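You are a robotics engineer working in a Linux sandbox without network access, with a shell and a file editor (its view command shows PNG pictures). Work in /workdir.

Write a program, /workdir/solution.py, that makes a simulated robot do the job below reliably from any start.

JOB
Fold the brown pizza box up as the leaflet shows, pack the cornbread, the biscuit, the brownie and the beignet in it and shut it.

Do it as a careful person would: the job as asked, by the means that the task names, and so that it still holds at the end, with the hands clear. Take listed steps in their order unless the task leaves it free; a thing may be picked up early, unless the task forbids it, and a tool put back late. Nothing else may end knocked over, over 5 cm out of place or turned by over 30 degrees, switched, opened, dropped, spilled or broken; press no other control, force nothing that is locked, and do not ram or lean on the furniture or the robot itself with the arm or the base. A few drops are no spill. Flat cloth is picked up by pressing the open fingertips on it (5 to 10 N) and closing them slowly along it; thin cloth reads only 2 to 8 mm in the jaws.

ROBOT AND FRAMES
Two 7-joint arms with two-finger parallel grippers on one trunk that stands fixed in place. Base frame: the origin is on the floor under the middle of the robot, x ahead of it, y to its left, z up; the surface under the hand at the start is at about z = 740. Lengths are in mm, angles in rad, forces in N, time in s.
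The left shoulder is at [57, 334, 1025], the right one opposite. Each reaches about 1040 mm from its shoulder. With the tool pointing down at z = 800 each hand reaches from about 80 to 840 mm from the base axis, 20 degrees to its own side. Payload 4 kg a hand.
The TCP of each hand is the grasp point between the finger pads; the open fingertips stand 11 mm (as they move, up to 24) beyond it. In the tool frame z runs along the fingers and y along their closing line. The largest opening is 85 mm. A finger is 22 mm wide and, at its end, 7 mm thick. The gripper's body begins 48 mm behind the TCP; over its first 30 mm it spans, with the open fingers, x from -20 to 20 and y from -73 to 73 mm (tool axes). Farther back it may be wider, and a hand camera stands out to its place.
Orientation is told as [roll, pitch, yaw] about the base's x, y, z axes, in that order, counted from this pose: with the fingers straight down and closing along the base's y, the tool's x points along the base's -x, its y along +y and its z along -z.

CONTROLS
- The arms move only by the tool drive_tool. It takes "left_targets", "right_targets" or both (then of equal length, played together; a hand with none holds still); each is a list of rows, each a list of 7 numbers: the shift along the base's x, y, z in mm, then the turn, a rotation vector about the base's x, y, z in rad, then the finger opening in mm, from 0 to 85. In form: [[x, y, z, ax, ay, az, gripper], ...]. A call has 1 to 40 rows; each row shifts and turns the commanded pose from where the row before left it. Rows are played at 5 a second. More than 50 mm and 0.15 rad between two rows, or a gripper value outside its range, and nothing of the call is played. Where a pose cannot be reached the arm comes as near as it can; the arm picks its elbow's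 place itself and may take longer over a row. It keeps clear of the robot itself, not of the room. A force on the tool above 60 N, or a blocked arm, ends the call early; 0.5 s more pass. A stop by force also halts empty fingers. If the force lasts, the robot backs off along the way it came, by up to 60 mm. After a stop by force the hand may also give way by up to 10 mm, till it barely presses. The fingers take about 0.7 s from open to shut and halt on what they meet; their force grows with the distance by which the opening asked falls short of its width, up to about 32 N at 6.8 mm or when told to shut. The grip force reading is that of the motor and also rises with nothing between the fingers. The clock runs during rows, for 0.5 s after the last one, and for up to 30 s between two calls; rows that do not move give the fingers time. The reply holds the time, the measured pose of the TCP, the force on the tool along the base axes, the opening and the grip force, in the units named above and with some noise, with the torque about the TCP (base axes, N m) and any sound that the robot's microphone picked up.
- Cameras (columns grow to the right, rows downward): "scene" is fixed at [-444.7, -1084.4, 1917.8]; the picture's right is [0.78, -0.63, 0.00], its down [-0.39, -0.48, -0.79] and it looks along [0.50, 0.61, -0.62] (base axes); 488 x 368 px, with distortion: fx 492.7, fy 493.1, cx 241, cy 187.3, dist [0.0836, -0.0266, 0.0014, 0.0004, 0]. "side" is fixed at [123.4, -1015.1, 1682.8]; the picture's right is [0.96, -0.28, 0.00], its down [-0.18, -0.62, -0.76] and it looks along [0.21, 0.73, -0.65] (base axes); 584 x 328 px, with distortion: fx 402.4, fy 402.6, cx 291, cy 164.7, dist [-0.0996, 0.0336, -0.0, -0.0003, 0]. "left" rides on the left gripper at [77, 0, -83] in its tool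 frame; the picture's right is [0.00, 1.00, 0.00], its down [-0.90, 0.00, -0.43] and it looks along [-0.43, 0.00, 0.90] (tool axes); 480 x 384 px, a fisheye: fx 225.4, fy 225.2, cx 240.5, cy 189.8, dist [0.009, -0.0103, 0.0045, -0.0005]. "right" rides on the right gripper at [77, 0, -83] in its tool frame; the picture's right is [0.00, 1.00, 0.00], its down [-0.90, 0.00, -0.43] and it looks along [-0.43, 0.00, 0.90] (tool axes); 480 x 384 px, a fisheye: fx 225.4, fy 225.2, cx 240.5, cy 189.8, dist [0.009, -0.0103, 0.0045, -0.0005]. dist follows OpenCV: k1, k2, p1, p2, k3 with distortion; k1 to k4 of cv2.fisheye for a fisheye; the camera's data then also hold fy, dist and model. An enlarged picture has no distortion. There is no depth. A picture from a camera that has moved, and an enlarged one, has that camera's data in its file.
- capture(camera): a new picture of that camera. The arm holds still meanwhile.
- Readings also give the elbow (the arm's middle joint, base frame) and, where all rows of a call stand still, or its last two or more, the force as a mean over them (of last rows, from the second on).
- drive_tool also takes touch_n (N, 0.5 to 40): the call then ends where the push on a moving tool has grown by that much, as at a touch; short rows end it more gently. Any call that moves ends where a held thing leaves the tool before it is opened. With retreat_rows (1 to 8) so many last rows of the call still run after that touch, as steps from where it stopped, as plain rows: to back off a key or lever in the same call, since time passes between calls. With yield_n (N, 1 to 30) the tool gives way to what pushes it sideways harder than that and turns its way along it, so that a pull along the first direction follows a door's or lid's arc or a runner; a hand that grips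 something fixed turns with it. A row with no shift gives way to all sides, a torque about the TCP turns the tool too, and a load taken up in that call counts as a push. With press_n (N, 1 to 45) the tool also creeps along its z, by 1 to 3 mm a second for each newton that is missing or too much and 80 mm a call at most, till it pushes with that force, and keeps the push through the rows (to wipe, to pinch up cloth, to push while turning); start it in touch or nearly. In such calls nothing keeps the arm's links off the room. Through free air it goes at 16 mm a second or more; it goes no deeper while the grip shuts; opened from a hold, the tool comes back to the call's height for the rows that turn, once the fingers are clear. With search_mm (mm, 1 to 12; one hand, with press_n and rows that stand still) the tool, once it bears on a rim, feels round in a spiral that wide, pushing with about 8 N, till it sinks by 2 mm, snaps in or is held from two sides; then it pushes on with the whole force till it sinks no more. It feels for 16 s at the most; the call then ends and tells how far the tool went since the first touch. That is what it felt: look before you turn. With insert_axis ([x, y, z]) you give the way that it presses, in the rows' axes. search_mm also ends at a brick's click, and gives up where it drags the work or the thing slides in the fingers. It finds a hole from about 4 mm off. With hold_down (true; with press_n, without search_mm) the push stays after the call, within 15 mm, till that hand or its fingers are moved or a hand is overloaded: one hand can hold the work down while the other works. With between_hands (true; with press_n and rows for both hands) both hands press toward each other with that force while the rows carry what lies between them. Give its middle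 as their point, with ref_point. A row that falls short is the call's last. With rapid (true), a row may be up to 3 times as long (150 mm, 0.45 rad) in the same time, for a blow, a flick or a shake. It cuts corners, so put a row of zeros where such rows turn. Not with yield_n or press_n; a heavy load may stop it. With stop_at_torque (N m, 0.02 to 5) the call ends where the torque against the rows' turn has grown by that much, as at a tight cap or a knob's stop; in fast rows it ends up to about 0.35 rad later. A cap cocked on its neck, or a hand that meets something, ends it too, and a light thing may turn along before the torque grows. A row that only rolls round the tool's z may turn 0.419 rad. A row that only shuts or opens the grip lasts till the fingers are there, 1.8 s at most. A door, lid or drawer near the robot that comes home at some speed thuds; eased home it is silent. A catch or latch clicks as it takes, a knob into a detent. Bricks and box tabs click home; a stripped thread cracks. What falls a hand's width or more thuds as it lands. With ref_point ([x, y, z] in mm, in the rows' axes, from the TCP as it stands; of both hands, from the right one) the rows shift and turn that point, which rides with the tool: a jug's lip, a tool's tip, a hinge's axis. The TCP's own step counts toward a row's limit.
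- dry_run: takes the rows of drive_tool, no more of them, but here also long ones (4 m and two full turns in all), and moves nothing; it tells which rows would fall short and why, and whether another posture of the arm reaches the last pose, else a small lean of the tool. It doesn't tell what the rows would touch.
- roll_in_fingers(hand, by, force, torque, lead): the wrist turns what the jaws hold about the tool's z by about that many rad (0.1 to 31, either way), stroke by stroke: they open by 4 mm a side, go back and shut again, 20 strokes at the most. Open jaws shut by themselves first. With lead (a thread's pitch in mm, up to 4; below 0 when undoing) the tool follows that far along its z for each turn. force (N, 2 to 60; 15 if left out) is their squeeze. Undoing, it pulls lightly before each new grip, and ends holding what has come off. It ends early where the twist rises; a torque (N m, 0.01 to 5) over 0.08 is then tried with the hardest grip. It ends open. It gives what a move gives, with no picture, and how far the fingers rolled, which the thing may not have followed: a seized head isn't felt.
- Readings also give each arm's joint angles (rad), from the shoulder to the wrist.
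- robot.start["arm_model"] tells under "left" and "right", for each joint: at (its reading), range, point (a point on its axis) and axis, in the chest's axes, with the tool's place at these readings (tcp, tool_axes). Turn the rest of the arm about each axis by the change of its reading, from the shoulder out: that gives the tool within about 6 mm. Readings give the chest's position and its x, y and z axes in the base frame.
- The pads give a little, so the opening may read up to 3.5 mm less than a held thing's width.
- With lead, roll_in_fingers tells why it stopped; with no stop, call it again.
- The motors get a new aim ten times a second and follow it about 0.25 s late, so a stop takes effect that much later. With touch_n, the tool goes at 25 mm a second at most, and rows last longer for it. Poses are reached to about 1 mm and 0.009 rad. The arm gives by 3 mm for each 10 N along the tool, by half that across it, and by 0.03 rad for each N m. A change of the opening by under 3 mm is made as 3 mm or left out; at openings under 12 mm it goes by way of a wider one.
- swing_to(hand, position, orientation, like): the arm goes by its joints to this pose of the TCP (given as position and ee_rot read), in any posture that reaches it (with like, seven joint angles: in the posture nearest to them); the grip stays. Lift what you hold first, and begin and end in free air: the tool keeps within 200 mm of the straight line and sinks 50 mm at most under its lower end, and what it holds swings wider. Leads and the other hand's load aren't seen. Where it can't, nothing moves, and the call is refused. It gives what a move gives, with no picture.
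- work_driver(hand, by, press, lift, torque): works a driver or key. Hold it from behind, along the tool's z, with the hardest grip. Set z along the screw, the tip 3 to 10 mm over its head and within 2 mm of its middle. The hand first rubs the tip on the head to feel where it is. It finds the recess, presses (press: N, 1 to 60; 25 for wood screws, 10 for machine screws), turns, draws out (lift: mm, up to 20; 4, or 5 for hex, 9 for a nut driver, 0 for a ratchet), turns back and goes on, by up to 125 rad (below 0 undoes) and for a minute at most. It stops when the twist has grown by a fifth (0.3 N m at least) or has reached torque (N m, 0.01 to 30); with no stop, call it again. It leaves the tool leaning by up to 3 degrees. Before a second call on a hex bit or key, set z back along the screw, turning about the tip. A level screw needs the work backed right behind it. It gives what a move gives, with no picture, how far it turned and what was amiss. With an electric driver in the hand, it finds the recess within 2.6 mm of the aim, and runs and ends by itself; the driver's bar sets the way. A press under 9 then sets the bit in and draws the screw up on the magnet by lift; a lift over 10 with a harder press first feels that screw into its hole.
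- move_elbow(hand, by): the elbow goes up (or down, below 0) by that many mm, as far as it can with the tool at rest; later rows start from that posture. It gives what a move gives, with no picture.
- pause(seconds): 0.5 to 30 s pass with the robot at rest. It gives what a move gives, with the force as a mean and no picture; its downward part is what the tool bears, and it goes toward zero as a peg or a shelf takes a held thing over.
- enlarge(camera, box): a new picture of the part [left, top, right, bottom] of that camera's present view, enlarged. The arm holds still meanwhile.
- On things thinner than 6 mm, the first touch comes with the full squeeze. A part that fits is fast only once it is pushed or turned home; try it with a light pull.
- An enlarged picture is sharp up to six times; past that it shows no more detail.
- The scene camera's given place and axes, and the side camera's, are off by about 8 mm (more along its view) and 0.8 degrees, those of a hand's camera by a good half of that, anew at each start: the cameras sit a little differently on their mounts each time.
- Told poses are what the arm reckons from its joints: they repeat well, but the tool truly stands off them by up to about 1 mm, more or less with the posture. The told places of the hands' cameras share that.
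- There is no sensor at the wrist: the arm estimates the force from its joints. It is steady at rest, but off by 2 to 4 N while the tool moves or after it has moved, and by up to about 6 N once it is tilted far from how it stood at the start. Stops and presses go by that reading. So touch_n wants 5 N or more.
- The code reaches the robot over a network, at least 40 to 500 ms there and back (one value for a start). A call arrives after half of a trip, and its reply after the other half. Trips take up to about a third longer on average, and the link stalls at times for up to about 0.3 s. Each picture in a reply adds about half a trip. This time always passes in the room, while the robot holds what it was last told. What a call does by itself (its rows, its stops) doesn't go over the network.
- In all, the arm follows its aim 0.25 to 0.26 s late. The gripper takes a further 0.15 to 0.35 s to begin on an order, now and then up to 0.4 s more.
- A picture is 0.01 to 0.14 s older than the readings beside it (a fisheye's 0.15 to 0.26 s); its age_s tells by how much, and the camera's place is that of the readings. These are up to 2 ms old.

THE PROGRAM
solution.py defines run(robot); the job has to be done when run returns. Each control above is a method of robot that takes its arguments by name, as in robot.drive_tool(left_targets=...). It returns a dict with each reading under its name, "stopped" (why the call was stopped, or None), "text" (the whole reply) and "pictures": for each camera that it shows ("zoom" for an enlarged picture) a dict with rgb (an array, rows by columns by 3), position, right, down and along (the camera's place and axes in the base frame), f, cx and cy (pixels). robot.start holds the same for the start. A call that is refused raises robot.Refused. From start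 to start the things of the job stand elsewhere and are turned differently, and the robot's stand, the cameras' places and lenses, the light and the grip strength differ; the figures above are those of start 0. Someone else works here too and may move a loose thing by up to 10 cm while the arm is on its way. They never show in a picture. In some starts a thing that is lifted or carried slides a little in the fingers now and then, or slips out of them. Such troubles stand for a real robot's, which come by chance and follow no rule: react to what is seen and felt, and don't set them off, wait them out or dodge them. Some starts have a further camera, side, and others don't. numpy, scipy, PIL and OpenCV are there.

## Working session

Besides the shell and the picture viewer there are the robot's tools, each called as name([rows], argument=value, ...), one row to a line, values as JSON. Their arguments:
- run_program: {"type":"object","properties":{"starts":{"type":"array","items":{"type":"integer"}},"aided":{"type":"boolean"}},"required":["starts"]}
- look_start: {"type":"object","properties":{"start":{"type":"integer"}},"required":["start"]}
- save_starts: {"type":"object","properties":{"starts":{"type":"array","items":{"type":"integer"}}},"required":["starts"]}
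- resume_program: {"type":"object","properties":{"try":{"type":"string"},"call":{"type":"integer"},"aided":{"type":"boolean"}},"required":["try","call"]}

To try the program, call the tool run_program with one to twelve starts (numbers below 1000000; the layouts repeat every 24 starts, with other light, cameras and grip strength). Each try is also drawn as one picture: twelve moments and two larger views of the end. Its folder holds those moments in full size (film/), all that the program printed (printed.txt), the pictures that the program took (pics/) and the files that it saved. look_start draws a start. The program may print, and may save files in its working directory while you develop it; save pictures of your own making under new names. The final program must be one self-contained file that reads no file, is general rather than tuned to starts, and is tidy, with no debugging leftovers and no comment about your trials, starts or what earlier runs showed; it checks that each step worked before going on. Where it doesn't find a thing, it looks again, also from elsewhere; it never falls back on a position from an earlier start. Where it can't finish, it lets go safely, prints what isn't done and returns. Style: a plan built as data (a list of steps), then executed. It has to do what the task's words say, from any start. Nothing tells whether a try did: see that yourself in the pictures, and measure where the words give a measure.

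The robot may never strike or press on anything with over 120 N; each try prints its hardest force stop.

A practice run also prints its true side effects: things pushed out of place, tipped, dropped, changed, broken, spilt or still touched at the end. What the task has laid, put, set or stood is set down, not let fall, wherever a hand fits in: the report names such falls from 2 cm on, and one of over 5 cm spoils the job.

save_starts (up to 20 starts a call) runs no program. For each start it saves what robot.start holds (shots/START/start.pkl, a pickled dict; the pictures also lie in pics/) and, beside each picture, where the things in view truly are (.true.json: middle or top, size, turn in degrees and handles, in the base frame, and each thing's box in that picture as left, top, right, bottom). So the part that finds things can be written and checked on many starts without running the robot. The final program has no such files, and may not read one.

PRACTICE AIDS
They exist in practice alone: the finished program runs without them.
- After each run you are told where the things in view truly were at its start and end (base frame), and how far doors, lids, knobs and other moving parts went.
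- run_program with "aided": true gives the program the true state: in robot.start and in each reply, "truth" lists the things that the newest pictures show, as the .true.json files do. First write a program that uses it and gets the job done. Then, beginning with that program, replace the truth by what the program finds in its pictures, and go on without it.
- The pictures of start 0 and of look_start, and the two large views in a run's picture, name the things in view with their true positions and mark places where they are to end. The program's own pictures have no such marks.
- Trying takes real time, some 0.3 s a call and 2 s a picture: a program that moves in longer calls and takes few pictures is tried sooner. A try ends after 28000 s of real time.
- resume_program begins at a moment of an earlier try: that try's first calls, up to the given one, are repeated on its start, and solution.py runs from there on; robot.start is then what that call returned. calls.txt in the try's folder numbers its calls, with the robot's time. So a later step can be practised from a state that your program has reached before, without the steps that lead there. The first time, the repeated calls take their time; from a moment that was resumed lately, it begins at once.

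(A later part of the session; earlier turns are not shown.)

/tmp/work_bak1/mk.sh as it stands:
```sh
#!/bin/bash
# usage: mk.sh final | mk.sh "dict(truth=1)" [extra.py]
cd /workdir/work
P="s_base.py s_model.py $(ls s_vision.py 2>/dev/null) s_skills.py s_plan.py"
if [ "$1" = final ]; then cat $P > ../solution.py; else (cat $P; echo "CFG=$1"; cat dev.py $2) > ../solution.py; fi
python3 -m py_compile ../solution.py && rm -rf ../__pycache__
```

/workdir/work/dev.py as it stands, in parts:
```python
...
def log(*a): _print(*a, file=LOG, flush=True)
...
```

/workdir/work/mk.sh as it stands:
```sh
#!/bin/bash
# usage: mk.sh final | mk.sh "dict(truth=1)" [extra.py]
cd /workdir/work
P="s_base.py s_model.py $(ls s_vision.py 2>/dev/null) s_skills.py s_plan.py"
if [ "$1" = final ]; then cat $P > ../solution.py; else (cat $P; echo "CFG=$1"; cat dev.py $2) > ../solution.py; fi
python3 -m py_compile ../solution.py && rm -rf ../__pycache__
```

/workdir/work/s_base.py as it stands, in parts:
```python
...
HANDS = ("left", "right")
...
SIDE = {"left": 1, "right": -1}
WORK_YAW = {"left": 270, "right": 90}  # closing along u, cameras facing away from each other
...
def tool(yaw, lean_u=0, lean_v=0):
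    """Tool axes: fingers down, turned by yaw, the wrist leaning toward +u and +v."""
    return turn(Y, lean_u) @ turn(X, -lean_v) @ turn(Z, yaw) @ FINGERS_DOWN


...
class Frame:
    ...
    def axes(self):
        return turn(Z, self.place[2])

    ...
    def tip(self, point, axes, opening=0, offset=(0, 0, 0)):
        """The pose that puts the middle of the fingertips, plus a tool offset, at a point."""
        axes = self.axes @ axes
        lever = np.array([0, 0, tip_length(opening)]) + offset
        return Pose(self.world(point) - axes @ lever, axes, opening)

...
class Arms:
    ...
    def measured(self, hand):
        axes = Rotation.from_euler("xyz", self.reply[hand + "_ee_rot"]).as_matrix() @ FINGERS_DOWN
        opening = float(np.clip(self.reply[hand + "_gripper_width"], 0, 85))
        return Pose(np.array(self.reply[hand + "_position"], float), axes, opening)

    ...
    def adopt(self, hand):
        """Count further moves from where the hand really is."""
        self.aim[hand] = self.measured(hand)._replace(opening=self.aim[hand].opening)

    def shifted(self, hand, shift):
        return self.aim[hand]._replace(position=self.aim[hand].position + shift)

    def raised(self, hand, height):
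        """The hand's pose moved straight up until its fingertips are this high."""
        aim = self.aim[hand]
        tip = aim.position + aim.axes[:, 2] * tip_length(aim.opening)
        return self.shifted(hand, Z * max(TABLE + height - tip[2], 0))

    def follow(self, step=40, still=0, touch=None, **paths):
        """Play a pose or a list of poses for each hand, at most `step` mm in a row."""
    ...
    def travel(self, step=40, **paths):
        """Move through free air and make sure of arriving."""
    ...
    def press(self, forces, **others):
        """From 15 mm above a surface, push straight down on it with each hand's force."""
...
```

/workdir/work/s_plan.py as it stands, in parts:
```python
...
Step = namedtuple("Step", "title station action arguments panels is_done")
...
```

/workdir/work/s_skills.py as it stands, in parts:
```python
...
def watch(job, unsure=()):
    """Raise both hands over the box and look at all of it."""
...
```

```bash
cd /workdir/work; sed -n 192,240p ../runs/057_start88/log.txt | cut -c1-230; echo; sed -n 168,215p ../runs/057_start89/log.txt | grep -E "drag|LOOK" | cut -c1-200
```

```text
===== 6 fold the near wing t359.0 real 676
 t361 tra hover:702 l[0,31,109] F[-0,-1,1] w0/19 r[-1,-270,110] F[-1,1,-0] w0/26 | 
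LOOK 25 [ 381.5 -211.2   -0. ] err [0.  0.9 0.1] lE[199,63,1319] j1 1.1 j7 -2.4 rE[242,-334,1404] j1 0.0 j7 -0.6 
 t363 tra drag:729 l[-0,30,17] F[0,-1,-1] w0/19 r[0,-270,17] F[-1,1,-1] w0/26 | 
 t364 pre drag:732 l[-0,30,3] F[0,1,4] w0/25 e[0,-0,3] r[0,-270,3] F[-2,-0,7] w0/25 e[0,-1,4] | 
 t366 pre drag:732 l[-0,30,3] F[-1,2,15] w0/25 e[1,-2,10] r[0,-270,3] F[-4,2,19] w0/25 e[1,-1,8] | 
 t368 dra drag:733 l[12,57,4] F[1,1,1] w0/20 e[-33,-94,11] r[14,-245,3] F[1,-1,1] w0/25 e[-31,-94,8] | box(393,-186,741,0,0) !stopped in row 7 (left hand): the force on the tool changed by as much as was asked; the commanded pose 
PRINT fold the near wing: stopped in row 7 (left hand): the force on the tool changed by as much as was asked; the commanded pose now lies on the row's line, as far along as the tool got
 t370 tra recover:1259 l[12,57,130] F[-1,-2,0] w0/19 r[14,-244,129] F[-1,-0,-3] w0/26 | 
 t371 tra watch:690 l[12,57,129] F[-0,-2,0] w0/19 r[14,-244,129] F[-1,-0,-3] w0/26 | 
 t372 tra watch:693 l[-1,20,176] F[-1,-1,-1] w0/19 r[-0,-200,176] F[1,-1,-2] w0/27 | 
LOOK 26 [ 392.  -184.1    0.5] err [-0.7  1.5  0.1] nwg=0 lE[191,69,1327] j1 1.1 j7 -2.4 rE[164,-300,1431] j1 0.3 j7 -0.9 
 t374 tra hover:702 l[1,31,110] F[-0,0,-1] w0/19 r[1,-270,110] F[-1,0,-0] w0/27 | 
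LOOK 27 [ 392.2 -184.8    0.4] err [-0.4  0.8  0.1] lE[201,78,1331] j1 1.1 j7 -2.3 rE[244,-315,1403] j1 0.1 j7 -0.7 
 t376 tra drag:729 l[-0,30,18] F[0,-1,0] w0/19 r[-1,-270,16] F[-0,1,-1] w0/27 | 
 t378 pre drag:732 l[-0,30,3] F[-1,0,5] w0/24 e[-0,0,3] r[-0,-270,3] F[-1,2,11] w0/25 e[0,-1,4] | 
 t379 pre drag:732 l[-1,30,3] F[-2,3,15] w0/25 e[1,-1,9] r[-0,-270,3] F[-1,-0,13] w0/25 e[0,-1,6] | 
 t380 pre drag:732 l[-0,30,3] F[-2,2,17] w0/25 e[1,-2,11] r[-0,-270,3] F[-2,1,18] w0/25 e[0,-1,7] | 
 t382 dra drag:733 l[9,53,4] F[0,-0,0] w0/22 e[-24,-71,12] r[11,-247,3] F[-1,1,-0] w0/25 e[-21,-70,8] | box(402,-162,741,1,0) !stopped in row 8 (left hand): the force on the tool changed by as much as was asked; the commanded pose
PRINT fold the near wing: stopped in row 8 (left hand): the force on the tool changed by as much as was asked; the commanded pose now lies on the row's line, as far along as the tool got
 t384 tra recover:1259 l[9,53,130] F[-1,-1,0] w0/19 r[11,-247,130] F[-0,-2,-3] w0/26 | 
 t385 tra watch:690 l[9,53,130] F[-1,-2,0] w0/19 r[11,-247,129] F[-0,-2,-3] w0/27 | 
 t386 tra watch:693 l[-0,19,175] F[1,-1,-1] w0/19 r[0,-200,175] F[1,-1,-2] w0/27 | 
LOOK 28 [ 401.9 -160.3    0.9] err [-0.4  1.9  0.2] nwg=0 lE[193,84,1339] j1 1.1 j7 -2.4 rE[164,-291,1431] j1 0.4 j7 -1.0 
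 t388 tra hover:702 l[0,31,110] F[-0,-1,0] w0/19 r[0,-271,110] F[-1,1,-2] w0/26 | 
LOOK 29 [ 402.1 -160.8    0.9] err [-0.2  1.3  0.2] lE[205,89,1338] j1 1.1 j7 -2.3 rE[246,-303,1402] j1 0.2 j7 -0.7 
 t390 tra drag:729 l[-0,30,16] F[-0,0,1] w0/19 r[-1,-269,17] F[-1,-1,-1] w0/27 | 
 t392 pre drag:732 l[-1,30,3] F[-0,-0,6] w0/25 e[-0,0,4] r[-0,-269,3] F[-1,1,7] w0/25 e[0,-0,3] | 
 t393 pre drag:732 l[-1,30,3] F[-2,4,22] w0/25 e[0,-1,14] r[-0,-269,3] F[-2,1,17] w0/25 e[0,-1,7] | 
 t394 pre drag:732 l[-1,30,3] F[-2,2,18] w0/24 e[1,-1,12] | 
 t397 dra drag:733 l[13,64,4] F[-1,-1,2] w0/25 e[-11,-37,12] r[14,-235,3] F[-1,1,2] w0/24 e[-7,-34,7] | box(414,-132,741,1,0) !stopped in row 9 (left hand): the force on the tool changed by as much as was asked; the commanded pose
PRINT fold the near wing: stopped in row 9 (left hand): the force on the tool changed by as much as was asked; the commanded pose now lies on the row's line, as far along as the tool got
 t399 tra recover:1259 l[14,64,130] F[1,-1,0] w0/19 r[13,-235,130] F[0,-0,-2] w0/27 | 
 t400 tra watch:690 l[14,64,130] F[1,-1,0] w0/19 r[13,-235,129] F[0,-0,-2] w0/26 | 
 t401 tra watch:693 l[-0,20,175] F[-0,-1,-0] w0/19 r[1,-200,176] F[-1,0,-2] w0/27 | 
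LOOK 30 [ 413.3 -130.5    1.1] err [-0.4  1.7  0.1] nwg=0 lE[193,95,1348] j1 1.1 j7 -2.3 rE[172,-277,1427] j1 0.5 j7 -1.1 
 t403 tra watch:693 l[1,20,176] F[-0,1,1] w0/19 r[1,-199,175] F[-1,-0,-1] w0/27 | 
LOOK 31 [ 413.5 -130.7    1. ] err [-0.2  1.4  0. ] nwg=0 lE[196,114,1359] j1 1.0 j7 -2.3 rE[172,-268,1426] j1 0.6 j7 -1.1 
 t404 tra hover:702 l[-0,30,109] F[-0,-1,1] w0/20 r[-1,-271,110] F[1,1,-2] w0/27 | 
LOOK 32 [ 413.9 -130.8    1.1] err [0.2 1.3 0. ] lE[211,102,1345] j1 1.0 j7 -2.2 rE[245,-284,1400] j1 0.3 j7 -0.8 
 t406 tra drag:729 l[1,29,16] F[-2,-2,1] w0/19 r[-0,-269,16] F[-0,-0,-2] w0/26 | 
 t408 pre drag:732 l[1,30,3] F[-3,-1,7] w0/25 e[0,0,4] r[1,-269,3] F[-2,1,8] w0/25 e[1,0,4] | 
 t409 pre drag:732 l[1,30,3] F[-5,1,18] w0/25 e[1,-1,11] r[1,-269,3] F[-3,1,15] w0/25 e[1,-0,7] | 
 t411 dra drag:733 l[14,64,3] F[-2,-5,15] w0/24 e[1,-6,11] r[9,-236,3] F[-1,-7,16] w0/25 e[2,-5,7] | box(423,-105,741,1,0)
 t413 tra watch:690 l[-0,31,130] F[0,-2,1] w0/19 r[-1,-270,130] F[-1,0,-2] w0/27 | box(423,-102,741,0,0)
 t414 tra watch:693 l[-1,20,175] F[1,0,-0] w0/19 r[1,-199,175] F[-1,-0,-2] w0/26 | 
LOOK 33 [ 422.6 -100.2    0.6] err [-0.6  1.4  0.1] lE[203,135,1369] j1 1.0 j7 -2.2 rE[174,-248,1422] j1 0.7 j7 -1.2 
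 t417 tra hover:702 l[-143,-222,102] F[1,-0,0] w0/19 r[19,-245,100] F[-2,1,-1] w0/26 | 
LOOK 34 [ 423.2 -100.6    0.4] err [-0.2  1.   0. ] lE[141,2,1275] j1 1.3 j7 -2.6 rE[296,-323,1373] j1 0.1 j7 -0.5 

LOOK 20 [ 481.7 -172.2   -1. ] err [ 0.1 -0.6 -0. ] lE[305,121,1295] j1 0.7 j7 -2.4 rE[263,-374,1391] j1 -0.2 j7 -1.1 
 t353 tra drag:729 l[-0,30,17] F[0,-1,-1] w0/27 r[-1,-270,17] F[-0,1,2] w0/28 | 
 t354 pre drag:732 l[0,30,3] F[-0,2,5] w0/25 e[0,-0,3] r[-0,-270,3] F[-1,1,8] w0/25 e[0,0,3] | 
 t355 pre drag:732 l[0,30,3] F[-1,1,13] w0/25 e[1,-2,9] r[-0,-270,2] F[-4,2,20] w0/25 e[1,0,9] | 
 t356 pre drag:732 l[0,30,3] F[-1,1,16] w0/24 e[2,-2,12] | 
 t358 dra drag:733 l[-1,40,4] F[-0,1,0] w0/26 e[18,-107,13] r[2,-261,3] F[1,-1,2] w0/25 e[15,-106,10] | box(482,-160,741,-1,0) !stopped in row 4 (left hand): the force on the tool changed by as much a
LOOK 21 [ 481.3 -160.    -0.6] err [-0.5 -0.4 -0.1] nwg=0 lE[293,117,1304] j1 0.8 j7 -2.4 rE[219,-333,1415] j1 0.0 j7 -1.3 
LOOK 22 [ 481.3 -160.4   -0.6] err [-0.5 -0.8 -0.1] lE[302,126,1302] j1 0.7 j7 -2.4 rE[263,-365,1392] j1 -0.1 j7 -1.1 
 t367 tra drag:729 l[0,30,17] F[0,0,0] w0/27 r[-0,-269,17] F[1,1,0] w0/28 | 
 t369 pre drag:732 l[1,30,3] F[-1,1,5] w0/26 e[0,-0,4] r[0,-269,3] F[1,-0,7] w0/25 e[0,0,3] | 
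 t370 pre drag:732 l[0,30,3] F[-3,3,19] w0/25 e[1,-2,13] r[0,-270,3] F[-1,1,17] w0/24 e[1,0,8] | 
 t372 dra drag:733 l[-0,37,4] F[-0,1,1] w0/27 e[16,-99,14] r[1,-262,3] F[0,1,0] w0/25 e[13,-97,8] | box(481,-152,741,0,0) !stopped in row 4 (left hand): the force on the tool changed by as much as was
LOOK 23 [ 480.9 -152.1   -0.5] err [-0.4 -0.4 -0.1] nwg=0 lE[291,125,1310] j1 0.7 j7 -2.4 rE[219,-324,1414] j1 0.1 j7 -1.3 
LOOK 24 [ 481.3 -152.2   -0.5] err [-0.1 -0.6 -0.1] lE[300,131,1307] j1 0.7 j7 -2.4 rE[263,-357,1392] j1 -0.1 j7 -1.1 
 t381 tra drag:729 l[-1,30,17] F[0,-0,-1] w0/28 r[0,-270,17] F[1,-1,1] w0/29 | 
 t383 pre drag:732 l[-1,30,3] F[-1,2,7] w0/25 e[-0,0,3] r[1,-270,3] F[-0,1,7] w0/25 e[1,-0,3] | 
 t384 pre drag:732 l[-1,30,3] F[-1,3,12] w0/25 e[0,-1,7] r[1,-270,3] F[-3,0,19] w0/24 e[1,-0,9] | 
 t385 pre drag:732 l[-1,30,3] F[-2,2,14] w0/25 e[1,-1,10] | 
 t388 dra drag:733 l[-8,94,4] F[-0,0,1] w0/25 e[9,-34,10] r[-3,-208,3] F[1,1,2] w0/25 e[9,-34,9] | box(477,-97,741,0,0) !stopped in row 15 (left hand): the force on the tool changed by as much as was 
LOOK 25 [477.1 -97.7  -0.3] err [-0.3 -0.9 -0.2] nwg=0 lE[288,130,1316] j1 0.7 j7 -2.4 rE[219,-315,1414] j1 0.1 j7 -1.3 
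LOOK 26 [476.8 -97.6  -0.3] err [-0.7 -0.7 -0.2] nwg=0 lE[277,168,1346] j1 0.7 j7 -2.4 rE[212,-297,1416] j1 0.2 j7 -1.4 
LOOK 27 [477.4 -97.5  -0.4] err [-0.1 -0.6 -0.3] lE[293,166,1334] j1 0.6 j7 -2.4 rE[255,-326,1397] j1 0.1 j7 -1.2 
 t400 tra drag:729 l[-0,30,16] F[0,-1,1] w0/27 r[1,-270,16] F[1,1,0] w0/28 | 
 t402 pre drag:732 l[-0,30,3] F[-2,1,8] w0/25 e[0,-0,4] r[1,-269,3] F[0,-0,7] w0/25 e[-0,1,4] | 
 t402 pre drag:732 l[-0,30,3] F[-3,2,18] w0/25 e[1,-1,12] r[1,-269,3] F[-2,0,17] w0/25 e[0,1,9] | 
 t405 dra drag:733 l[-9,66,3] F[1,-5,14] w0/25 e[3,-6,12] r[-4,-235,2] F[0,-7,17] w0/26 e[4,-5,9] | box(473,-69,741,0,0)
LOOK 28 [471.7 -67.7  -0.2] err [-0.6 -0.8 -0.2] lE[266,198,1367] j1 0.6 j7 -2.3 rE[203,-281,1418] j1 0.4 j7 -1.5 
```

```bash
cd /workdir/runs; ls 051_start74; grep -h -E "stopped in row" 035_start1022/log.txt 051_start74/log.txt 056_start74/log.txt | cut -c1-330; grep -l "above 60\|over 60\|60 N" */log.txt; cat 056_start74/log.txt | cut -c1-200 | head -40
```

```text
calls.txt
film
film.png
log.txt
look001.pkl
look002.pkl
look003.pkl
look004.pkl
look005.pkl
look006.pkl
look007.pkl
look008.pkl
look009.pkl
look010.pkl
look011.pkl
look012.pkl
look013.pkl
look014.pkl
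look015.pkl
look016.pkl
look017.pkl
look018.pkl
look019.pkl
look020.pkl
look021.pkl
look022.pkl
look023.pkl
look024.pkl
look025.pkl
look026.pkl
look027.pkl
look028.pkl
look029.pkl
look030.pkl
look031.pkl
look032.pkl
look033.pkl
look034.pkl
look035.pkl
look036.pkl
look037.pkl
look038.pkl
look039.pkl
look040.pkl
look041.pkl
look042.pkl
look043.pkl
look044.pkl
look045.pkl
look046.pkl
look047.pkl
look048.pkl
look049.pkl
look050.pkl
look051.pkl
look052.pkl
look053.pkl
look054.pkl
look055.pkl
look056.pkl
look057.pkl
look058.pkl
look059.pkl
look060.pkl
look061.pkl
look062.pkl
look063.pkl
look064.pkl
look065.pkl
look066.pkl
look067.pkl
look068.pkl
look069.pkl
look070.pkl
look071.pkl
look072.pkl
look073.pkl
look074.pkl
look075.pkl
look076.pkl
look077.pkl
look078.pkl
look079.pkl
look080.pkl
look081.pkl
look082.pkl
pics
printed.txt
solution.py
 t367 dra drag:716 l[-11,120,3] F[1,0,2] w0/31 e[6,-27,12] r[-8,-181,3] F[-0,0,2] w0/32 e[8,-26,10] | box(427,-97,741,0,0) !stopped in row 17 (right hand): the force on the tool passed its limit at 60 N (the readings are from after the stop); the commanded pose is now the measured one
PRINT fold the near wing: stopped in row 17 (right hand): the force on the tool passed its limit at 60 N (the readings are from after the stop); the commanded pose is now the measured one
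 t561 set grasp:1034 l[-25,239,20] F[0,-0,1] w50/0 |  !stopped in row 4 (left hand): the held thing left the tool; the commanded pose is now the measured one
 t673 set grasp:1034 l[-104,330,22] F[0,-0,2] w60/0 | beig(320,263,764,0) !stopped in row 4 (left hand): the held thing left the tool; the commanded pose is now the measured one
 t404 dra drag:730 l[34,130,3] F[1,0,2] w0/24 e[-4,-23,14] r[36,-169,3] F[-0,1,1] w0/25 e[-4,-21,9] | box(415,-136,742,1,0) !stopped in row 18 (right hand): the force on the tool passed its limit at 60 N (the readings are from after the stop); the commanded pose is now the measured one
PRINT fold the near wing: stopped in row 18 (right hand): the force on the tool passed its limit at 60 N (the readings are from after the stop); the commanded pose is now the measured one
026_start40/log.txt
027_start40/log.txt
035_start1022/log.txt
051_start74/log.txt
===== 6 fold the near wing t391.3 real 0
 t393 tra hover:702 l[-0,30,110] F[-0,-2,-0] w0/28 r[0,-270,110] F[0,1,0] w0/28 | FR90 FW90 IW86 NW90 WT93 beig(274,194,764,0) bisc(356,218,765,0) box(388,-213,741,0,0) brow(298,112,762,0) corn(380,13
LOOK 1 [ 386.7 -212.5   -0.3] err [-0.9  0.2 -0. ] lE[242,91,1320] j1 0.9 j7 -2.6 rE[206,-397,1414] j1 -0.4 j7 -0.9 
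 t396 tra drag:729 l[1,30,17] F[0,-1,1] w0/28 r[-0,-270,17] F[1,-1,-0] w0/27 | 
 t398 pre drag:732 l[1,30,3] F[-0,-1,7] w0/25 e[-0,-0,3] r[-0,-270,3] F[-1,1,8] w0/25 e[0,-0,3] | 
 t399 pre drag:732 l[1,30,2] F[-1,1,15] w0/25 e[1,-1,9] r[-0,-270,3] F[-1,-0,14] w0/25 e[0,-0,6] | 
 t400 pre drag:732 l[1,30,2] F[-2,0,18] w0/25 e[1,-2,11] r[-0,-270,3] F[-1,-0,16] w0/24 e[1,-1,7] | 
 t401 dra drag:733 l[6,44,3] F[-1,-6,14] w0/25 e[-0,-7,12] r[7,-255,3] F[-1,-7,16] w0/25 e[1,-5,7] | box(392,-201,741,0,0)
      lE[267,68,1281] j1 0.9 j7 -2.5 rE[287,-427,1366] j1 -0.4 j7 -0.8 [ 0.9  0.9 -0.1  1.4 -0.   0.8 -2.5] [-0.4  0.6  0.1  2.1 -0.3  0.4 -0.8] Fo [-1.5 -7.1 16.5]
 t403 dra drag:733 l[13,64,3] F[-2,-8,14] w0/25 e[1,-7,12] r[14,-235,3] F[-2,-8,18] w0/24 e[1,-5,7] | box(398,-187,741,0,0)
      lE[276,82,1287] j1 0.9 j7 -2.5 rE[291,-414,1366] j1 -0.3 j7 -0.9 [ 0.9  0.9 -0.1  1.4  0.   0.7 -2.5] [-0.3  0.6  0.1  2.1 -0.3  0.4 -0.9] Fo [-1.9 -7.5 17.6]
 t404 dra drag:733 l[19,85,2] F[-4,-6,17] w0/25 e[0,-7,12] r[21,-214,3] F[-1,-6,17] w0/25 e[2,-5,7] | box(403,-172,741,0,0)
      lE[281,94,1294] j1 0.8 j7 -2.5 rE[296,-400,1366] j1 -0.3 j7 -0.9 [ 0.8  0.9 -0.1  1.5  0.   0.7 -2.5] [-0.3  0.6  0.1  2.1 -0.3  0.4 -0.9] Fo [-1.5 -6.4 16.7]
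 t405 dra drag:733 l[26,105,3] F[-1,-6,16] w0/25 e[1,-7,12] r[28,-193,3] F[-1,-7,17] w0/25 e[1,-5,7] | box(408,-157,741,0,0)
      lE[286,106,1300] j1 0.8 j7 -2.4 rE[300,-383,1366] j1 -0.2 j7 -1.0 [ 0.8  0.9 -0.1  1.5  0.   0.7 -2.4] [-0.2  0.6  0.1  2.1 -0.3  0.4 -1. ] Fo [-1.3 -7.  16.9]
 t407 dra drag:733 l[33,125,3] F[-1,-7,17] w0/25 e[1,-8,12] r[34,-174,3] F[-1,-7,17] w0/25 e[1,-5,7] | box(413,-143,741,0,0)
      lE[291,117,1305] j1 0.8 j7 -2.4 rE[304,-369,1366] j1 -0.1 j7 -1.0 [ 0.8  0.8 -0.1  1.6  0.   0.7 -2.4] [-0.1  0.6  0.1  2.1 -0.3  0.4 -1. ] Fo [-1.  -7.3 17. ]
 t408 dra drag:733 l[39,145,3] F[-1,-6,17] w0/25 e[1,-7,12] r[41,-153,3] F[-1,-7,19] w0/25 e[2,-5,7] | box(418,-127,741,1,0)
      lE[296,129,1310] j1 0.7 j7 -2.4 rE[307,-354,1365] j1 -0.1 j7 -1.1 [ 0.7  0.8 -0.1  1.6  0.   0.6 -2.4] [-0.1  0.6  0.1  2.1 -0.4  0.4 -1.1] Fo [-1.4 -6.6 19.1]
 t410 tra watch:690 l[-1,31,130] F[1,0,0] w0/28 r[-1,-269,129] F[1,0,-1] w0/28 | box(418,-123,741,0,0)
 t412 tra watch:693 l[0,45,174] F[-1,-1,0] w0/28 r[0,-199,175] F[0,0,-1] w0/28 | fbe80 nbe81
LOOK 2 [ 416.2 -123.     0.5] err [-1.4  0.4  0.3] lE[236,189,1380] j1 0.7 j7 -2.4 rE[170,-314,1431] j1 0.2 j7 -1.5 
 t414 tra watch:693 l[-0,45,175] F[-0,-0,-1] w0/28 r[-0,-200,175] F[2,0,0] w0/28 | 
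LOOK 3 [ 416.4 -122.8    0.5] err [-1.3  0.5  0.2] lE[234,169,1372] j1 0.8 j7 -2.4 rE[164,-323,1432] j1 0.1 j7 -1.4 
 t416 tra hover:702 l[0,30,110] F[1,-0,1] w0/28 r[0,-271,110] F[0,0,-1] w0/28 | 
LOOK 4 [ 416.6 -123.     0.5] err [-1.   0.4  0.1] lE[257,149,1350] j1 0.8 j7 -2.4 rE[219,-348,1414] j1 -0.1 j7 -1.1 
 t419 tra drag:729 l[-1,30,17] F[1,-0,1] w0/28 r[-0,-270,18] F[0,1,-0] w0/28 | 
 t421 pre drag:732 l[-0,30,3] F[1,-0,7] w0/25 e[0,-1,3] r[-0,-270,3] F[-0,1,6] w0/25 e[-0,0,3] | 
 t422 pre drag:732 l[-0,30,2] F[-1,2,16] w0/24 e[1,-1,9] r[-0,-270,3] F[-2,1,16] w0/25 e[-0,0,6] | 
 t423 pre drag:732 l[-0,30,2] F[-1,2,19] w0/25 e[1,-2,10] | 
 t424 dra drag:733 l[-0,30,2] F[-1,-5,17] w0/25 e[-1,-7,10] r[0,-269,3] F[-4,-7,16] w0/25 e[-1,-5,6] | box(418,-123,741,1,0)
      lE[289,114,1304] j1 0.8 j7 -2.4 rE[305,-370,1365] j1 -0.1 j7 -1.0 [ 0.8  0.8 -0.1  1.6  0.   0.7 -2.4] [-0.1  0.6  0.1  2.1 -0.4  0.4 -1. ] Fo [-4.4 -7.  15.9]
 t425 dra drag:733 l[2,36,2] F[-2,-5,14] w0/25 e[0,-6,10] r[3,-264,3] F[-4,-7,17] w0/25 e[1,-4,6] | box(420,-118,741,1,0)
      lE[291,118,1306] j1 0.8 j7 -2.4 rE[305,-367,1365] j1 -0.1 j7 -1.0 [ 0.8  0.8 -0.1  1.6  0.   0.7 -2.4] [-0.1  0.6  0.1  2.1 -0.4  0.4 -1. ] Fo [-3.7 -6.6 16.8]
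 t426 dra drag:733 l[5,41,3] F[-3,-4,14] w0/25 e[1,-6,11] r[5,-258,3] F[-1,-7,15] w0/25 e[2,-3,6] | box(422,-114,741,1,0)
      lE[292,121,1307] j1 0.8 j7 -2.4 rE[306,-363,1365] j1 -0.1 j7 -1.0 [ 0.8  0.8 -0.1  1.6  0.   0.7 -2.4] [-0.1  0.6  0.1  2.1 -0.4  0.4 -1. ] Fo [-1.2 -7.  14.8]
 t427 dra drag:733 l[6,46,3] F[-2,-6,14] w0/24 e[1,-7,11] r[6,-252,3] F[-0,-6,15] w0/25 e[2,-3,6] | box(423,-111,741,1,0)
      lE[293,124,1309] j1 0.7 j7 -2.4 rE[306,-359,1365] j1 -0.1 j7 -1.0 [ 0.7  0.8 -0.1  1.6  0.   0.6 -2.4] [-0.1  0.6  0.1  2.1 -0.4  0.4 -1. ] Fo [ 0.  -6.1 14.6]
 t428 dra drag:733 l[7,51,3] F[-2,-6,16] w0/25 e[0,-7,11] r[8,-247,3] F[-1,-6,15] w0/25 e[1,-3,6] | box(424,-107,741,1,0)
      lE[294,127,1310] j1 0.7 j7 -2.4 rE[307,-356,1365] j1 -0.1 j7 -1.0 [ 0.7  0.8 -0.1  1.6  0.   0.6 -2.4] [-0.1  0.6  0.1  2.1 -0.4  0.4 -1. ] Fo [-1.2 -6.4 14.6]
```

```bash
cd /workdir/runs; grep -h -E "drag:733" 057*/log.txt | sed -E 's/.*drag:733 //; s/: the force.*//' | cut -c1-170 | awk '{print}' | head -120
```

```text
l[-10,87,3] F[0,5,10] w0/16 e[2,1,6] r[-125,-292,3] F[10,2,19] w0/16 e[7,-1,10] | box(424,-141,742,12,0)
l[3,98,3] F[1,6,14] w0/16 e[2,2,8] r[-70,-292,3] F[7,2,14] w0/16 e[6,-0,7] | box(408,-169,742,2,0)
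l[27,120,3] F[-7,1,18] w0/16 e[-3,-3,10] r[20,-273,3] F[-5,1,13] w0/16 e[-2,-1,4] | WT1 box(433,-173,742,0,0)
l[-3,62,4] F[2,-1,0] w0/16 e[11,-85,12] r[0,-236,3] F[2,0,0] w0/16 e[10,-82,8] | box(434,-143,741,0,0) !stopped in row 8 (left hand)
l[-8,96,4] F[-1,1,-1] w0/16 e[4,-21,11] r[-4,-205,3] F[1,-1,2] w0/16 e[6,-21,9] | box(431,-89,742,0,0) !stopped in row 11 (left hand)
l[-3,41,3] F[-0,-0,-0] w0/19 e[6,-23,11] r[1,-261,3] F[1,1,2] w0/16 e[7,-22,9] | box(430,-77,742,0,0) !stopped in row 5 (left hand)
l[-14,44,3] F[5,-4,14] w0/15 e[5,-5,11] r[-8,-255,3] F[3,-6,13] w0/16 e[5,-4,7] | box(424,-66,741,0,0)
l[10,144,3] F[-4,-5,14] w0/33 e[-3,-6,10] r[-20,-247,3] F[4,-3,11] w0/33 e[4,-5,7] | box(353,-316,742,1,0)
l[75,123,3] F[-7,1,18] w0/33 e[-3,-4,12] r[70,-272,3] F[-7,1,16] w0/33 e[-1,-2,7] | box(423,-313,742,0,0)
l[-45,125,3] F[8,-0,13] w0/33 e[7,-3,11] r[-40,-270,3] F[5,-1,13] w0/33 e[6,-2,7] | box(381,-313,742,0,0)
l[14,63,3] F[0,1,1] w0/32 e[-34,-85,16] r[18,-236,3] F[-0,2,3] w0/33 e[-31,-82,9] | box(391,-281,741,1,0) !stopped in row 8 (left hand)
l[16,65,4] F[1,-1,1] w0/32 e[-21,-54,15] r[18,-234,3] F[-2,1,3] w0/32 e[-17,-52,9] | box(404,-252,741,1,0) !stopped in row 7 (right hand)
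l[23,79,4] F[1,-1,0] w0/33 e[-2,-12,13] r[19,-220,3] F[0,2,2] w0/33 e[-0,-10,8] | box(420,-213,741,1,0) !stopped in row 12 (left hand)
l[8,45,3] F[-2,-4,13] w0/32 e[-0,-7,12] r[4,-255,3] F[0,-6,14] w0/33 e[2,-6,8] | box(424,-201,741,1,0)
l[-54,32,3] F[6,-1,14] w0/33 e[9,-3,12] r[-59,-269,3] F[7,-2,15] w0/33 e[6,-3,7] | box(385,-200,741,-2,0)
l[-15,31,3] F[6,1,12] w0/33 e[7,-2,10] r[-6,-269,3] F[5,-1,9] w0/33 e[4,-2,5] | box(374,-198,741,-1,0)
l[-63,161,3] F[7,-3,18] w0/25 e[9,-5,13] r[-19,-231,3] F[2,-5,11] w0/25 e[3,-3,6] | box(359,-214,742,-1,0)
l[17,124,3] F[-1,-1,1] w0/25 e[-52,-4,11] r[19,-272,3] F[-2,0,2] w0/25 e[-53,-2,8] | box(380,-213,742,0,0) !stopped in row 5 (right hand)
l[32,124,3] F[1,2,2] w0/25 e[-16,-3,11] r[33,-270,3] F[-1,2,4] w0/25 e[-17,-2,8] | box(414,-214,742,0,0) !stopped in row 10 (right hand)
l[10,125,3] F[-5,0,16] w0/25 e[-3,-3,9] r[12,-270,3] F[-8,-0,16] w0/25 e[-1,-3,8] | box(425,-213,742,0,0)
l[-43,124,3] F[9,0,16] w0/25 e[7,-3,11] r[-42,-271,3] F[6,-1,17] w0/24 e[6,-2,9] | box(383,-213,742,0,0)
l[12,57,4] F[1,1,1] w0/20 e[-33,-94,11] r[14,-245,3] F[1,-1,1] w0/25 e[-31,-94,8] | box(393,-186,741,0,0) !stopped in row 7 (left hand)
l[9,53,4] F[0,-0,0] w0/22 e[-24,-71,12] r[11,-247,3] F[-1,1,-0] w0/25 e[-21,-70,8] | box(402,-162,741,1,0) !stopped in row 8 (left hand)
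l[13,64,4] F[-1,-1,2] w0/25 e[-11,-37,12] r[14,-235,3] F[-1,1,2] w0/24 e[-7,-34,7] | box(414,-132,741,1,0) !stopped in row 9 (left hand)
l[14,64,3] F[-2,-5,15] w0/24 e[1,-6,11] r[9,-236,3] F[-1,-7,16] w0/25 e[2,-5,7] | box(423,-105,741,1,0)
l[-42,33,4] F[-2,-0,2] w0/19 e[16,-3,12] r[-42,-268,3] F[-1,-0,0] w0/25 e[17,-3,10] | box(387,-99,742,-2,0) !stopped in row 12 (right hand)
l[-16,30,3] F[7,-1,17] w0/24 e[8,-3,11] r[-8,-269,3] F[3,-1,8] w0/25 e[3,-1,4] | box(377,-98,741,-2,0)
l[-85,86,3] F[8,4,14] w0/25 e[8,1,12] r[44,-286,2] F[-4,-1,13] w0/25 e[-1,0,6] | WT1 box(465,-169,742,-3,0)
l[-10,123,3] F[8,2,15] w0/25 e[9,-1,11] r[7,-271,2] F[-6,0,14] w0/24 e[-1,-1,6] | box(458,-170,742,-1,0)
l[27,122,3] F[-8,1,17] w0/25 e[-3,-2,10] r[31,-272,3] F[-6,0,18] w0/25 e[-2,-1,8] | box(483,-171,742,0,0)
l[-1,40,4] F[-0,1,0] w0/26 e[18,-107,13] r[2,-261,3] F[1,-1,2] w0/25 e[15,-106,10] | box(482,-160,741,-1,0) !stopped in row 4 (left hand)
l[-0,37,4] F[-0,1,1] w0/27 e[16,-99,14] r[1,-262,3] F[0,1,0] w0/25 e[13,-97,8] | box(481,-152,741,0,0) !stopped in row 4 (left hand)
l[-8,94,4] F[-0,0,1] w0/25 e[9,-34,10] r[-3,-208,3] F[1,1,2] w0/25 e[9,-34,9] | box(477,-97,741,0,0) !stopped in row 15 (left hand)
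l[-9,66,3] F[1,-5,14] w0/25 e[3,-6,12] r[-4,-235,2] F[0,-7,17] w0/26 e[4,-5,9] | box(473,-69,741,0,0)
l[-71,28,3] F[-0,0,0] w0/27 e[13,4,13] r[47,-280,4] F[2,-1,1] w0/23 e[-3,-1,5] | box(446,-178,741,-11,0) !stopped in row 12 (left hand)
l[-57,116,3] F[6,1,14] w0/22 e[8,-0,10] r[13,-273,3] F[-3,-2,9] w0/23 e[-1,-0,4] | WT1 box(416,-178,742,-3,0)
l[16,125,3] F[-6,1,10] w0/23 e[-1,-2,6] r[34,-270,3] F[-7,-3,17] w0/24 e[-2,-2,6] | box(436,-178,742,0,0)
l[-4,73,4] F[-1,1,-0] w0/18 e[12,-80,12] r[-0,-227,3] F[1,-1,1] w0/23 e[11,-79,9] | box(436,-143,741,-1,0) !stopped in row 9 (right hand)
l[-1,42,3] F[-0,1,-0] w0/23 e[13,-73,12] r[2,-257,3] F[-0,0,3] w0/23 e[11,-72,7] | box(435,-130,741,-1,0) !stopped in row 4 (left hand)
l[-10,91,3] F[-0,-0,1] w0/23 e[4,-12,11] r[-4,-209,3] F[0,1,-0] w0/23 e[5,-10,8] | box(431,-80,741,0,0) !stopped in row 12 (left hand)
l[-5,47,3] F[1,-4,16] w0/23 e[4,-5,10] r[-3,-254,3] F[1,-11,18] w0/23 e[4,-5,9] | box(428,-66,741,0,0)
l[-57,129,3] F[6,-2,12] w0/34 e[6,-3,11] r[-33,-265,3] F[6,0,14] w0/34 e[6,-1,7] | WT1 box(410,-209,742,0,0)
l[24,123,3] F[-10,0,15] w0/33 e[-3,-3,8] r[29,-272,3] F[-6,0,14] w0/34 e[-1,-1,6] | box(432,-209,742,0,0)
l[-7,107,3] F[-1,-1,2] w0/35 e[6,-46,12] r[-4,-192,3] F[0,0,1] w0/34 e[7,-44,7] | box(432,-150,741,0,0) !stopped in row 14 (left hand)
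l[-2,52,3] F[-2,-1,0] w0/34 e[8,-40,13] r[1,-248,3] F[0,-1,1] w0/34 e[9,-39,10] | box(431,-130,741,0,0) !stopped in row 7 (left hand)
l[-2,44,4] F[0,-1,4] w0/34 e[6,-28,12] r[-1,-254,3] F[-1,0,1] w0/34 e[7,-25,7] | box(429,-115,741,0,0) !stopped in row 5 (left hand)
l[-4,50,3] F[1,-7,15] w0/34 e[3,-6,11] r[-3,-248,3] F[2,-7,13] w0/34 e[5,-5,7] | box(427,-98,741,0,0)
l[-5,32,3] F[6,-2,16] w0/34 e[8,-3,13] r[-5,-268,3] F[5,-4,12] w0/34 e[6,-3,6] | box(422,-95,741,0,0)
l[-3,88,3] F[1,6,12] w0/22 e[2,1,6] r[-48,-305,3] F[6,4,15] w0/22 e[6,0,6] | WT1 box(406,-169,742,1,0)
l[28,122,3] F[-7,2,17] w0/22 e[-3,-2,9] r[24,-272,3] F[-8,-1,16] w0/22 e[-2,-1,6] | box(430,-171,742,0,0)
l[0,41,3] F[-1,1,1] w0/25 e[8,-105,12] r[2,-258,3] F[-0,-0,0] w0/22 e[8,-104,9] | box(431,-159,741,0,0) !stopped in row 4 (left hand)
l[-5,106,3] F[-0,1,-0] w0/22 e[4,-26,10] r[-2,-193,3] F[-2,1,1] w0/22 e[4,-26,9] | box(431,-94,741,0,0) !stopped in row 16 (right hand)
l[-6,63,3] F[-0,-4,13] w0/22 e[2,-5,9] r[-1,-238,3] F[-1,-8,18] w0/22 e[3,-5,8] | box(429,-68,741,0,0)
l[-11,34,3] F[6,-1,13] w0/22 e[6,-3,10] r[-6,-267,3] F[5,-4,13] w0/22 e[6,-3,7] | box(423,-63,741,-1,0)
l[47,136,3] F[-6,-1,9] w0/25 e[-2,-2,5] r[-114,-223,3] F[6,-4,16] w0/25 e[6,-5,10] | WT1 box(413,-179,742,10,0)
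l[15,129,3] F[-6,-2,13] w0/25 e[-3,-3,8] r[-44,-260,3] F[5,-2,15] w0/26 e[6,-3,8] | box(409,-173,742,3,0)
l[31,124,3] F[-8,0,17] w0/25 e[-3,-2,9] r[18,-271,3] F[-6,-1,11] w0/25 e[-1,-2,5] | box(435,-172,742,0,0)
l[-5,64,4] F[-2,0,2] w0/24 e[11,-81,13] r[-1,-234,3] F[-1,-1,1] w0/25 e[10,-79,8] | box(434,-142,741,0,0) !stopped in row 8 (left hand)
l[-2,37,4] F[-2,-0,1] w0/25 e[11,-78,12] r[2,-263,3] F[-0,-0,1] w0/28 e[11,-76,8] | box(434,-132,741,0,0) !stopped in row 3 (left hand)
l[-7,81,4] F[-0,-0,1] w0/28 e[5,-24,10] r[-4,-220,3] F[-1,-0,2] w0/25 e[6,-24,8] | box(432,-90,742,0,0) !stopped in row 11 (left hand)
l[-3,42,4] F[-1,0,1] w0/28 e[8,-21,11] r[-0,-256,3] F[-1,-1,0] w0/25 e[8,-20,8] | box(429,-76,741,0,0) !stopped in row 5 (left hand)
l[-10,44,3] F[1,-4,15] w0/25 e[4,-5,10] r[-6,-255,3] F[3,-6,13] w0/25 e[5,-4,7] | box(424,-65,741,0,0)
l[-61,104,3] F[0,-2,-1] w0/19 e[27,13,10] r[88,-262,3] F[1,-0,4] w0/23 e[-29,-12,7] | WT1 box(415,-218,742,-9,0) !stopped in row 15 (right hand)
l[-28,121,2] F[6,-0,12] w0/19 e[7,-1,10] r[36,-269,3] F[-4,-1,18] w0/19 e[-2,-1,6] | box(408,-218,742,-2,0)
l[22,123,2] F[-6,-1,13] w0/19 e[-2,-3,8] r[36,-272,2] F[-6,-2,20] w0/19 e[-3,-1,8] | box(433,-219,742,0,0)
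l[0,38,3] F[-1,1,-1] w0/21 e[10,-114,15] r[2,-261,3] F[-0,-1,1] w0/18 e[10,-112,8] | box(434,-210,741,0,0) !stopped in row 4 (left hand)
l[-3,78,3] F[-2,-1,-0] w0/21 e[8,-64,14] r[-0,-220,3] F[2,-2,2] w0/19 e[9,-61,9] | box(433,-168,741,0,0) !stopped in row 10 (left hand)
l[-6,84,3] F[-2,-1,-2] w0/21 e[3,-16,11] r[-4,-213,3] F[-1,-1,2] w0/19 e[4,-13,8] | box(431,-124,741,0,0) !stopped in row 12 (left hand)
l[-4,49,3] F[-0,-7,13] w0/19 e[2,-7,11] r[-3,-251,3] F[3,-7,19] w0/19 e[3,-5,8] | box(428,-108,741,0,0)
l[-7,32,3] F[5,0,13] w0/18 e[7,-2,10] r[-4,-268,3] F[8,-5,16] w0/19 e[7,-3,8] | box(422,-105,741,0,0)
l[-25,99,4] F[-1,0,0] w0/31 e[33,27,10] r[-32,-298,3] F[-1,-0,1] w0/30 e[40,26,8] | box(384,-144,742,1,0) !stopped in row 8 (right hand)
l[-24,99,3] F[7,5,17] w0/31 e[7,1,10] r[-36,-297,3] F[5,2,13] w0/31 e[3,1,6] | box(357,-169,742,0,0)
l[69,123,4] F[-6,-1,16] w0/32 e[-3,-3,9] r[71,-271,3] F[-7,2,14] w0/31 e[-1,-1,6] | box(422,-172,742,-1,0)
l[-44,124,3] F[7,-1,16] w0/31 e[8,-2,11] r[-33,-271,3] F[5,0,14] w0/31 e[6,-2,7] | box(382,-171,742,0,0)
l[9,49,4] F[1,1,1] w0/31 e[-35,-97,12] r[10,-251,3] F[-2,-1,-0] w0/30 e[-37,-96,7] | box(387,-154,741,0,0) !stopped in row 5 (left hand)
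l[12,55,4] F[-1,-1,1] w0/34 e[-26,-74,12] r[13,-244,3] F[-1,-1,-1] w0/31 e[-25,-72,7] | box(397,-132,741,0,0) !stopped in row 7 (left hand)
l[29,101,4] F[-2,-5,13] w0/31 e[1,-5,9] r[29,-199,3] F[-5,-7,17] w0/31 e[2,-5,7] | box(418,-77,741,1,0)
l[3,34,4] F[-1,0,1] w0/31 e[-6,-16,12] r[2,-265,3] F[-2,-1,-1] w0/31 e[1,-13,6] | box(421,-70,741,1,0) !stopped in row 5 (left hand)
l[-53,39,4] F[6,-1,14] w0/32 e[7,-3,9] r[-54,-261,3] F[3,-2,17] w0/31 e[5,-2,7] | box(385,-65,741,-2,0)
l[-15,32,4] F[7,-1,16] w0/31 e[8,-3,9] r[-5,-268,3] F[1,-4,10] w0/31 e[3,-2,4] | box(375,-62,741,-1,0)
l[-1,53,3] F[-1,-1,2] w0/18 e[62,86,14] r[3,-278,4] F[-2,1,-0] w0/12 e[-18,75,7] | box(515,-103,741,-13,0) !stopped in row 4 (left hand)
l[-71,42,2] F[5,4,14] w0/13 e[7,3,10] r[18,-342,3] F[-2,5,13] w0/13 e[1,3,6] | WT1 box(459,-165,742,-2,0)
l[18,120,3] F[-5,1,10] w0/13 e[-1,-2,8] r[33,-275,3] F[-9,-0,17] w0/13 e[-3,-0,8] | box(480,-171,742,0,0)
l[-9,141,3] F[0,-6,13] w0/13 e[2,-6,10] r[-8,-159,3] F[-1,-8,16] w0/13 e[3,-5,8] | box(473,-88,741,0,0)
l[-7,55,3] F[1,-6,13] w0/14 e[3,-5,9] r[-2,-246,3] F[1,-6,13] w0/13 e[4,-4,6] | box(469,-67,741,0,0)
l[-75,-42,4] F[6,4,16] w0/24 e[9,3,15] r[53,-280,3] F[-7,-3,13] w0/24 e[-1,-1,5] | box(455,-299,741,-13,0)
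l[-73,113,3] F[7,0,16] w0/24 e[8,0,14] r[12,-273,3] F[-5,0,8] w0/24 e[-1,-1,4] | WT1 box(409,-295,742,-2,0)
l[21,122,3] F[-8,-0,16] w0/24 e[-3,-3,10] r[35,-273,3] F[-5,-0,13] w0/24 e[-2,-1,7] | box(431,-297,742,0,0)
l[-4,80,3] F[-0,-1,2] w0/26 e[4,-69,14] r[2,-219,3] F[1,1,1] w0/24 e[5,-67,9] | box(429,-254,741,0,0) !stopped in row 10 (right hand)
l[-3,101,3] F[-1,-6,15] w0/24 e[2,-8,12] r[-2,-198,3] F[0,-9,12] w0/24 e[3,-5,7] | box(428,-200,741,0,0)
l[-1,37,3] F[-1,-1,2] w0/26 e[3,-14,14] r[0,-263,3] F[0,1,2] w0/24 e[5,-13,10] | box(428,-189,742,0,0) !stopped in row 6 (left hand)
l[-11,37,3] F[6,-3,14] w0/24 e[5,-4,11] r[-8,-263,3] F[7,-2,12] w0/23 e[5,-4,7] | box(421,-184,741,0,0)
```

```bash
cd /workdir/runs; for r in 035_start1022 051_start74 026_start40 027_start40; do echo "## $r"; tail -5 $r/printed.txt | cut -c1-250; grep -i -n "force\|stop" $r/calls.txt | head -5 | cut -c1-250; done; head -5 051_start74/calls.txt
```

```text
## 035_start1022
fold the near wing: stopped in row 17 (right hand): the force on the tool passed its limit at 60 N (the readings are from after the stop); the commanded pose is now the measured one
The box is folded, packed and shut.
## 051_start74
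fold the near wing: stopped in row 18 (right hand): the force on the tool passed its limit at 60 N (the readings are from after the stop); the commanded pose is now the measured one
The box is folded, packed and shut.
## 026_start40
fold the back ears in: stopped in row 34 (left hand): the force on the tool passed its limit at 60 N (the readings are from after the stop); the commanded pose is now the measured one
The box is folded, packed and shut.
## 027_start40
fold the back ears in: stopped in row 3 (left hand): the force on the tool passed its limit at 60 N (the readings are from after the stop); the commanded pose is now the measured one
The box is folded, packed and shut.
1 5.7 s drive_tool
2 11.5 s drive_tool
3 13.9 s drive_tool
4 14.2 s capture
5 14.7 s capture
```

```bash
cd /workdir/work; cat res.py; cat xl.py | head -40
```

```text
# usage: res.py RUN STEP [last] [extra cfg] [extra.py] : build solution.py to resume RUN at the start of plan step STEP; prints the call number
import sys,re,pickle,subprocess,numpy as np
run,step=sys.argv[1],int(sys.argv[2]); last=int(sys.argv[3]) if len(sys.argv)>3 else 99
L=open(f'/workdir/runs/{run}/log.txt').read().split('\n'); i=next(k for k,l in enumerate(L) if l.startswith(f'===== {step} '))
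n=[int(l.split()[1]) for l in L[:i] if l.startswith(('LOOK','FOOD'))][-1]
import os; n=int(os.environ.get('LOOK',n))
d=pickle.load(open(f'/workdir/runs/{run}/look{n:03d}.pkl','rb'))
def plain(o):
    if isinstance(o,dict): return {k:plain(v) for k,v in o.items()}
    if isinstance(o,(list,tuple,np.ndarray)): return [plain(v) for v in o]
    return o if isinstance(o,(bool,str,type(None))) else bool(o) if isinstance(o,np.bool_) else round(float(o),2)
C=[l.split() for l in open(f'/workdir/runs/{run}/calls.txt') if l[0].isdigit()]
call=max(int(c[0]) for c in C if c[3].startswith('drive') and float(c[1])<=d['t']+.06)
cfg=f"dict(first={step},last={last},job={plain(d['job'])},{sys.argv[4] if len(sys.argv)>4 else ''})"
subprocess.run(['/workdir/work/mk.sh',cfg,*sys.argv[5:]]); print('resume',run,'call',call,'t',d['t'])

def xpack(job,name,attempt=0):
    box=job.box; arms=job.arms
    food=seek(job,name); food.kind=FOODS[name]=food.kind._replace(spot=tuple(box.local(food.origin)[:2]))
    def over(height,opening,dy=0):
        p=Frame(*food.place[:2]).tip((0,0,height),jaw_axes(grip.heading,grip.lean),grip.width)._replace(opening=opening)
        return p._replace(position=p.position+p.axes[:,1]*dy)
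    grip = choose_grip(job, food); w=grip.width
    arms.travel(left=over(135, w + 12))
    food = job.foods[name] = still_there(job, name, 12)
    grip = choose_grip(job, food); w=grip.width
    top=food.rest+food.kind.size[2]; low=food.rest+GRIP_HEIGHT; o=w-food.kind.squeeze
    def T(): t=D.now.get(name); return np.array([*t['centre'],t['tilt']]) if t else np.zeros(4)
    def F(n=4):
        f=[]
        for _ in range(n): arms.wait(.5); f.append(arms.reply['left_grasp_force'])
        return np.mean(f)
    for k,(centre,dy) in enumerate([(0,0),(1,0),(0,1.5),(1,0),(0,-1.5)]):
        arms.travel(25, left=over(top + 10, w + 12)); job.views(['left'])
        t0=T(); ev=0
        if centre:
            arms.follow(4,left=over(low,w+12)); arms.follow(still=6,left=over(low,w+.8)); ev=bool(arms.reply['stopped'])
            arms.follow(still=2,left=over(low,w+6))
            arms.follow(8,left=over(top+6,w+6))
        arms.follow(still=4,left=over(top+6,o,dy)); f0=arms.force('left'); Z_=[]
        for h in (top,top-2,top-4,top-7,top-11,low):
            arms.follow(2,left=over(h,o,dy)); Z_.append('%.0f/%.0f'%((arms.force('left')-f0)[2],arms.reply['left_grasp_force']))
        f=F(); t1=T(); ww=arms.reply['left_gripper_width']
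        arms.travel(20,left=over(82,o,dy)); arms.travel(20,left=over(82,o,40)); arms.travel(20,left=over(82,o,0)); t2=T(); f2=F(2)
        arms.follow(6,left=over(low+3,o)); arms.let_go('left',w+6); arms.travel(20,left=over(top+10,w+6))
        log('XX',name[:4],'c%d dy%.1f'%(centre,dy),*Z_,'F%.1f,%.1f w%.1f'%(f,f2,ww-o),'moved',t1-t0,'lift %.0f of %.0f tilt %.0f'%(t2[2]-t1[2],82-low,t2[3]))
    arms.travel(20,left=over(130,w+6))
def park(job,attempt=0): job.arms.travel(right=Frame().tip((400,-480,270),tool(180)))
PLAN=[PLAN[0],Step('park',None,park,(),(),lambda j:True)]+[Step('pack the '+n,None,xpack,[n],(),lambda j:True) for n in FOODS]
def watch(job,unsure=()): pass
```

```bash
cd /workdir/work; cat > xm.py <<'EOF'

def xdrag(job,attempt=0):
    arms,box=job.arms,job.box
    y0=box.place[1]
    for force,lean,step,lv in ((18,5,8,30),(10,5,8,30),(18,0,8,30),(18,15,8,30),(18,5,3,30),(18,5,8,0),(10,0,8,30)):
        res={1:[0,0],-1:[0,0]}
        for d in (1,-1,1,-1,1,-1):
            spots={'left':lv,'right':-270}
            def fingers(h): return {hand: box.tip((0,v,h),box.axes.T@tool(WORK_YAW[hand],0,lean*SIDE[hand])) for hand,v in spots.items()}
            arms.travel(25,**fingers(17))
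            goal=y0+(90 if d>0 else 0); 
            for k in range(6):
                left=goal-box.place[1]
                if abs(left)<10: break
                arms.press({h:force for h in HANDS}); p0=arms.measured('left').position[1]; stop=0
                try: arms.follow(step,touch=22,**{h:arms.shifted(h,Y*left) for h in HANDS})
                except Trouble: stop=1
                moved=arms.measured('left').position[1]-p0; box.place[1]+=moved; res[d][0]+=stop; res[d][1]+=abs(moved)
                for h in HANDS: arms.adopt(h)
                arms.travel(25,**{h:arms.raised(h,17) for h in HANDS})
                if not stop: break
        watch(job)
        log('XX',force,lean,step,lv,{d:(n,round(m)) for d,(n,m) in res.items()},box.place)
PLAN=PLAN[:6]+[Step('x',None,xdrag,(),(),lambda j:True)]
EOF
python3 res.py 057_start89 6 7 "" xm.py; python3 smoke.py
```

```text
resume 057_start89 call 177 t 347.9
The box is folded, packed and shut.
212 calls
```

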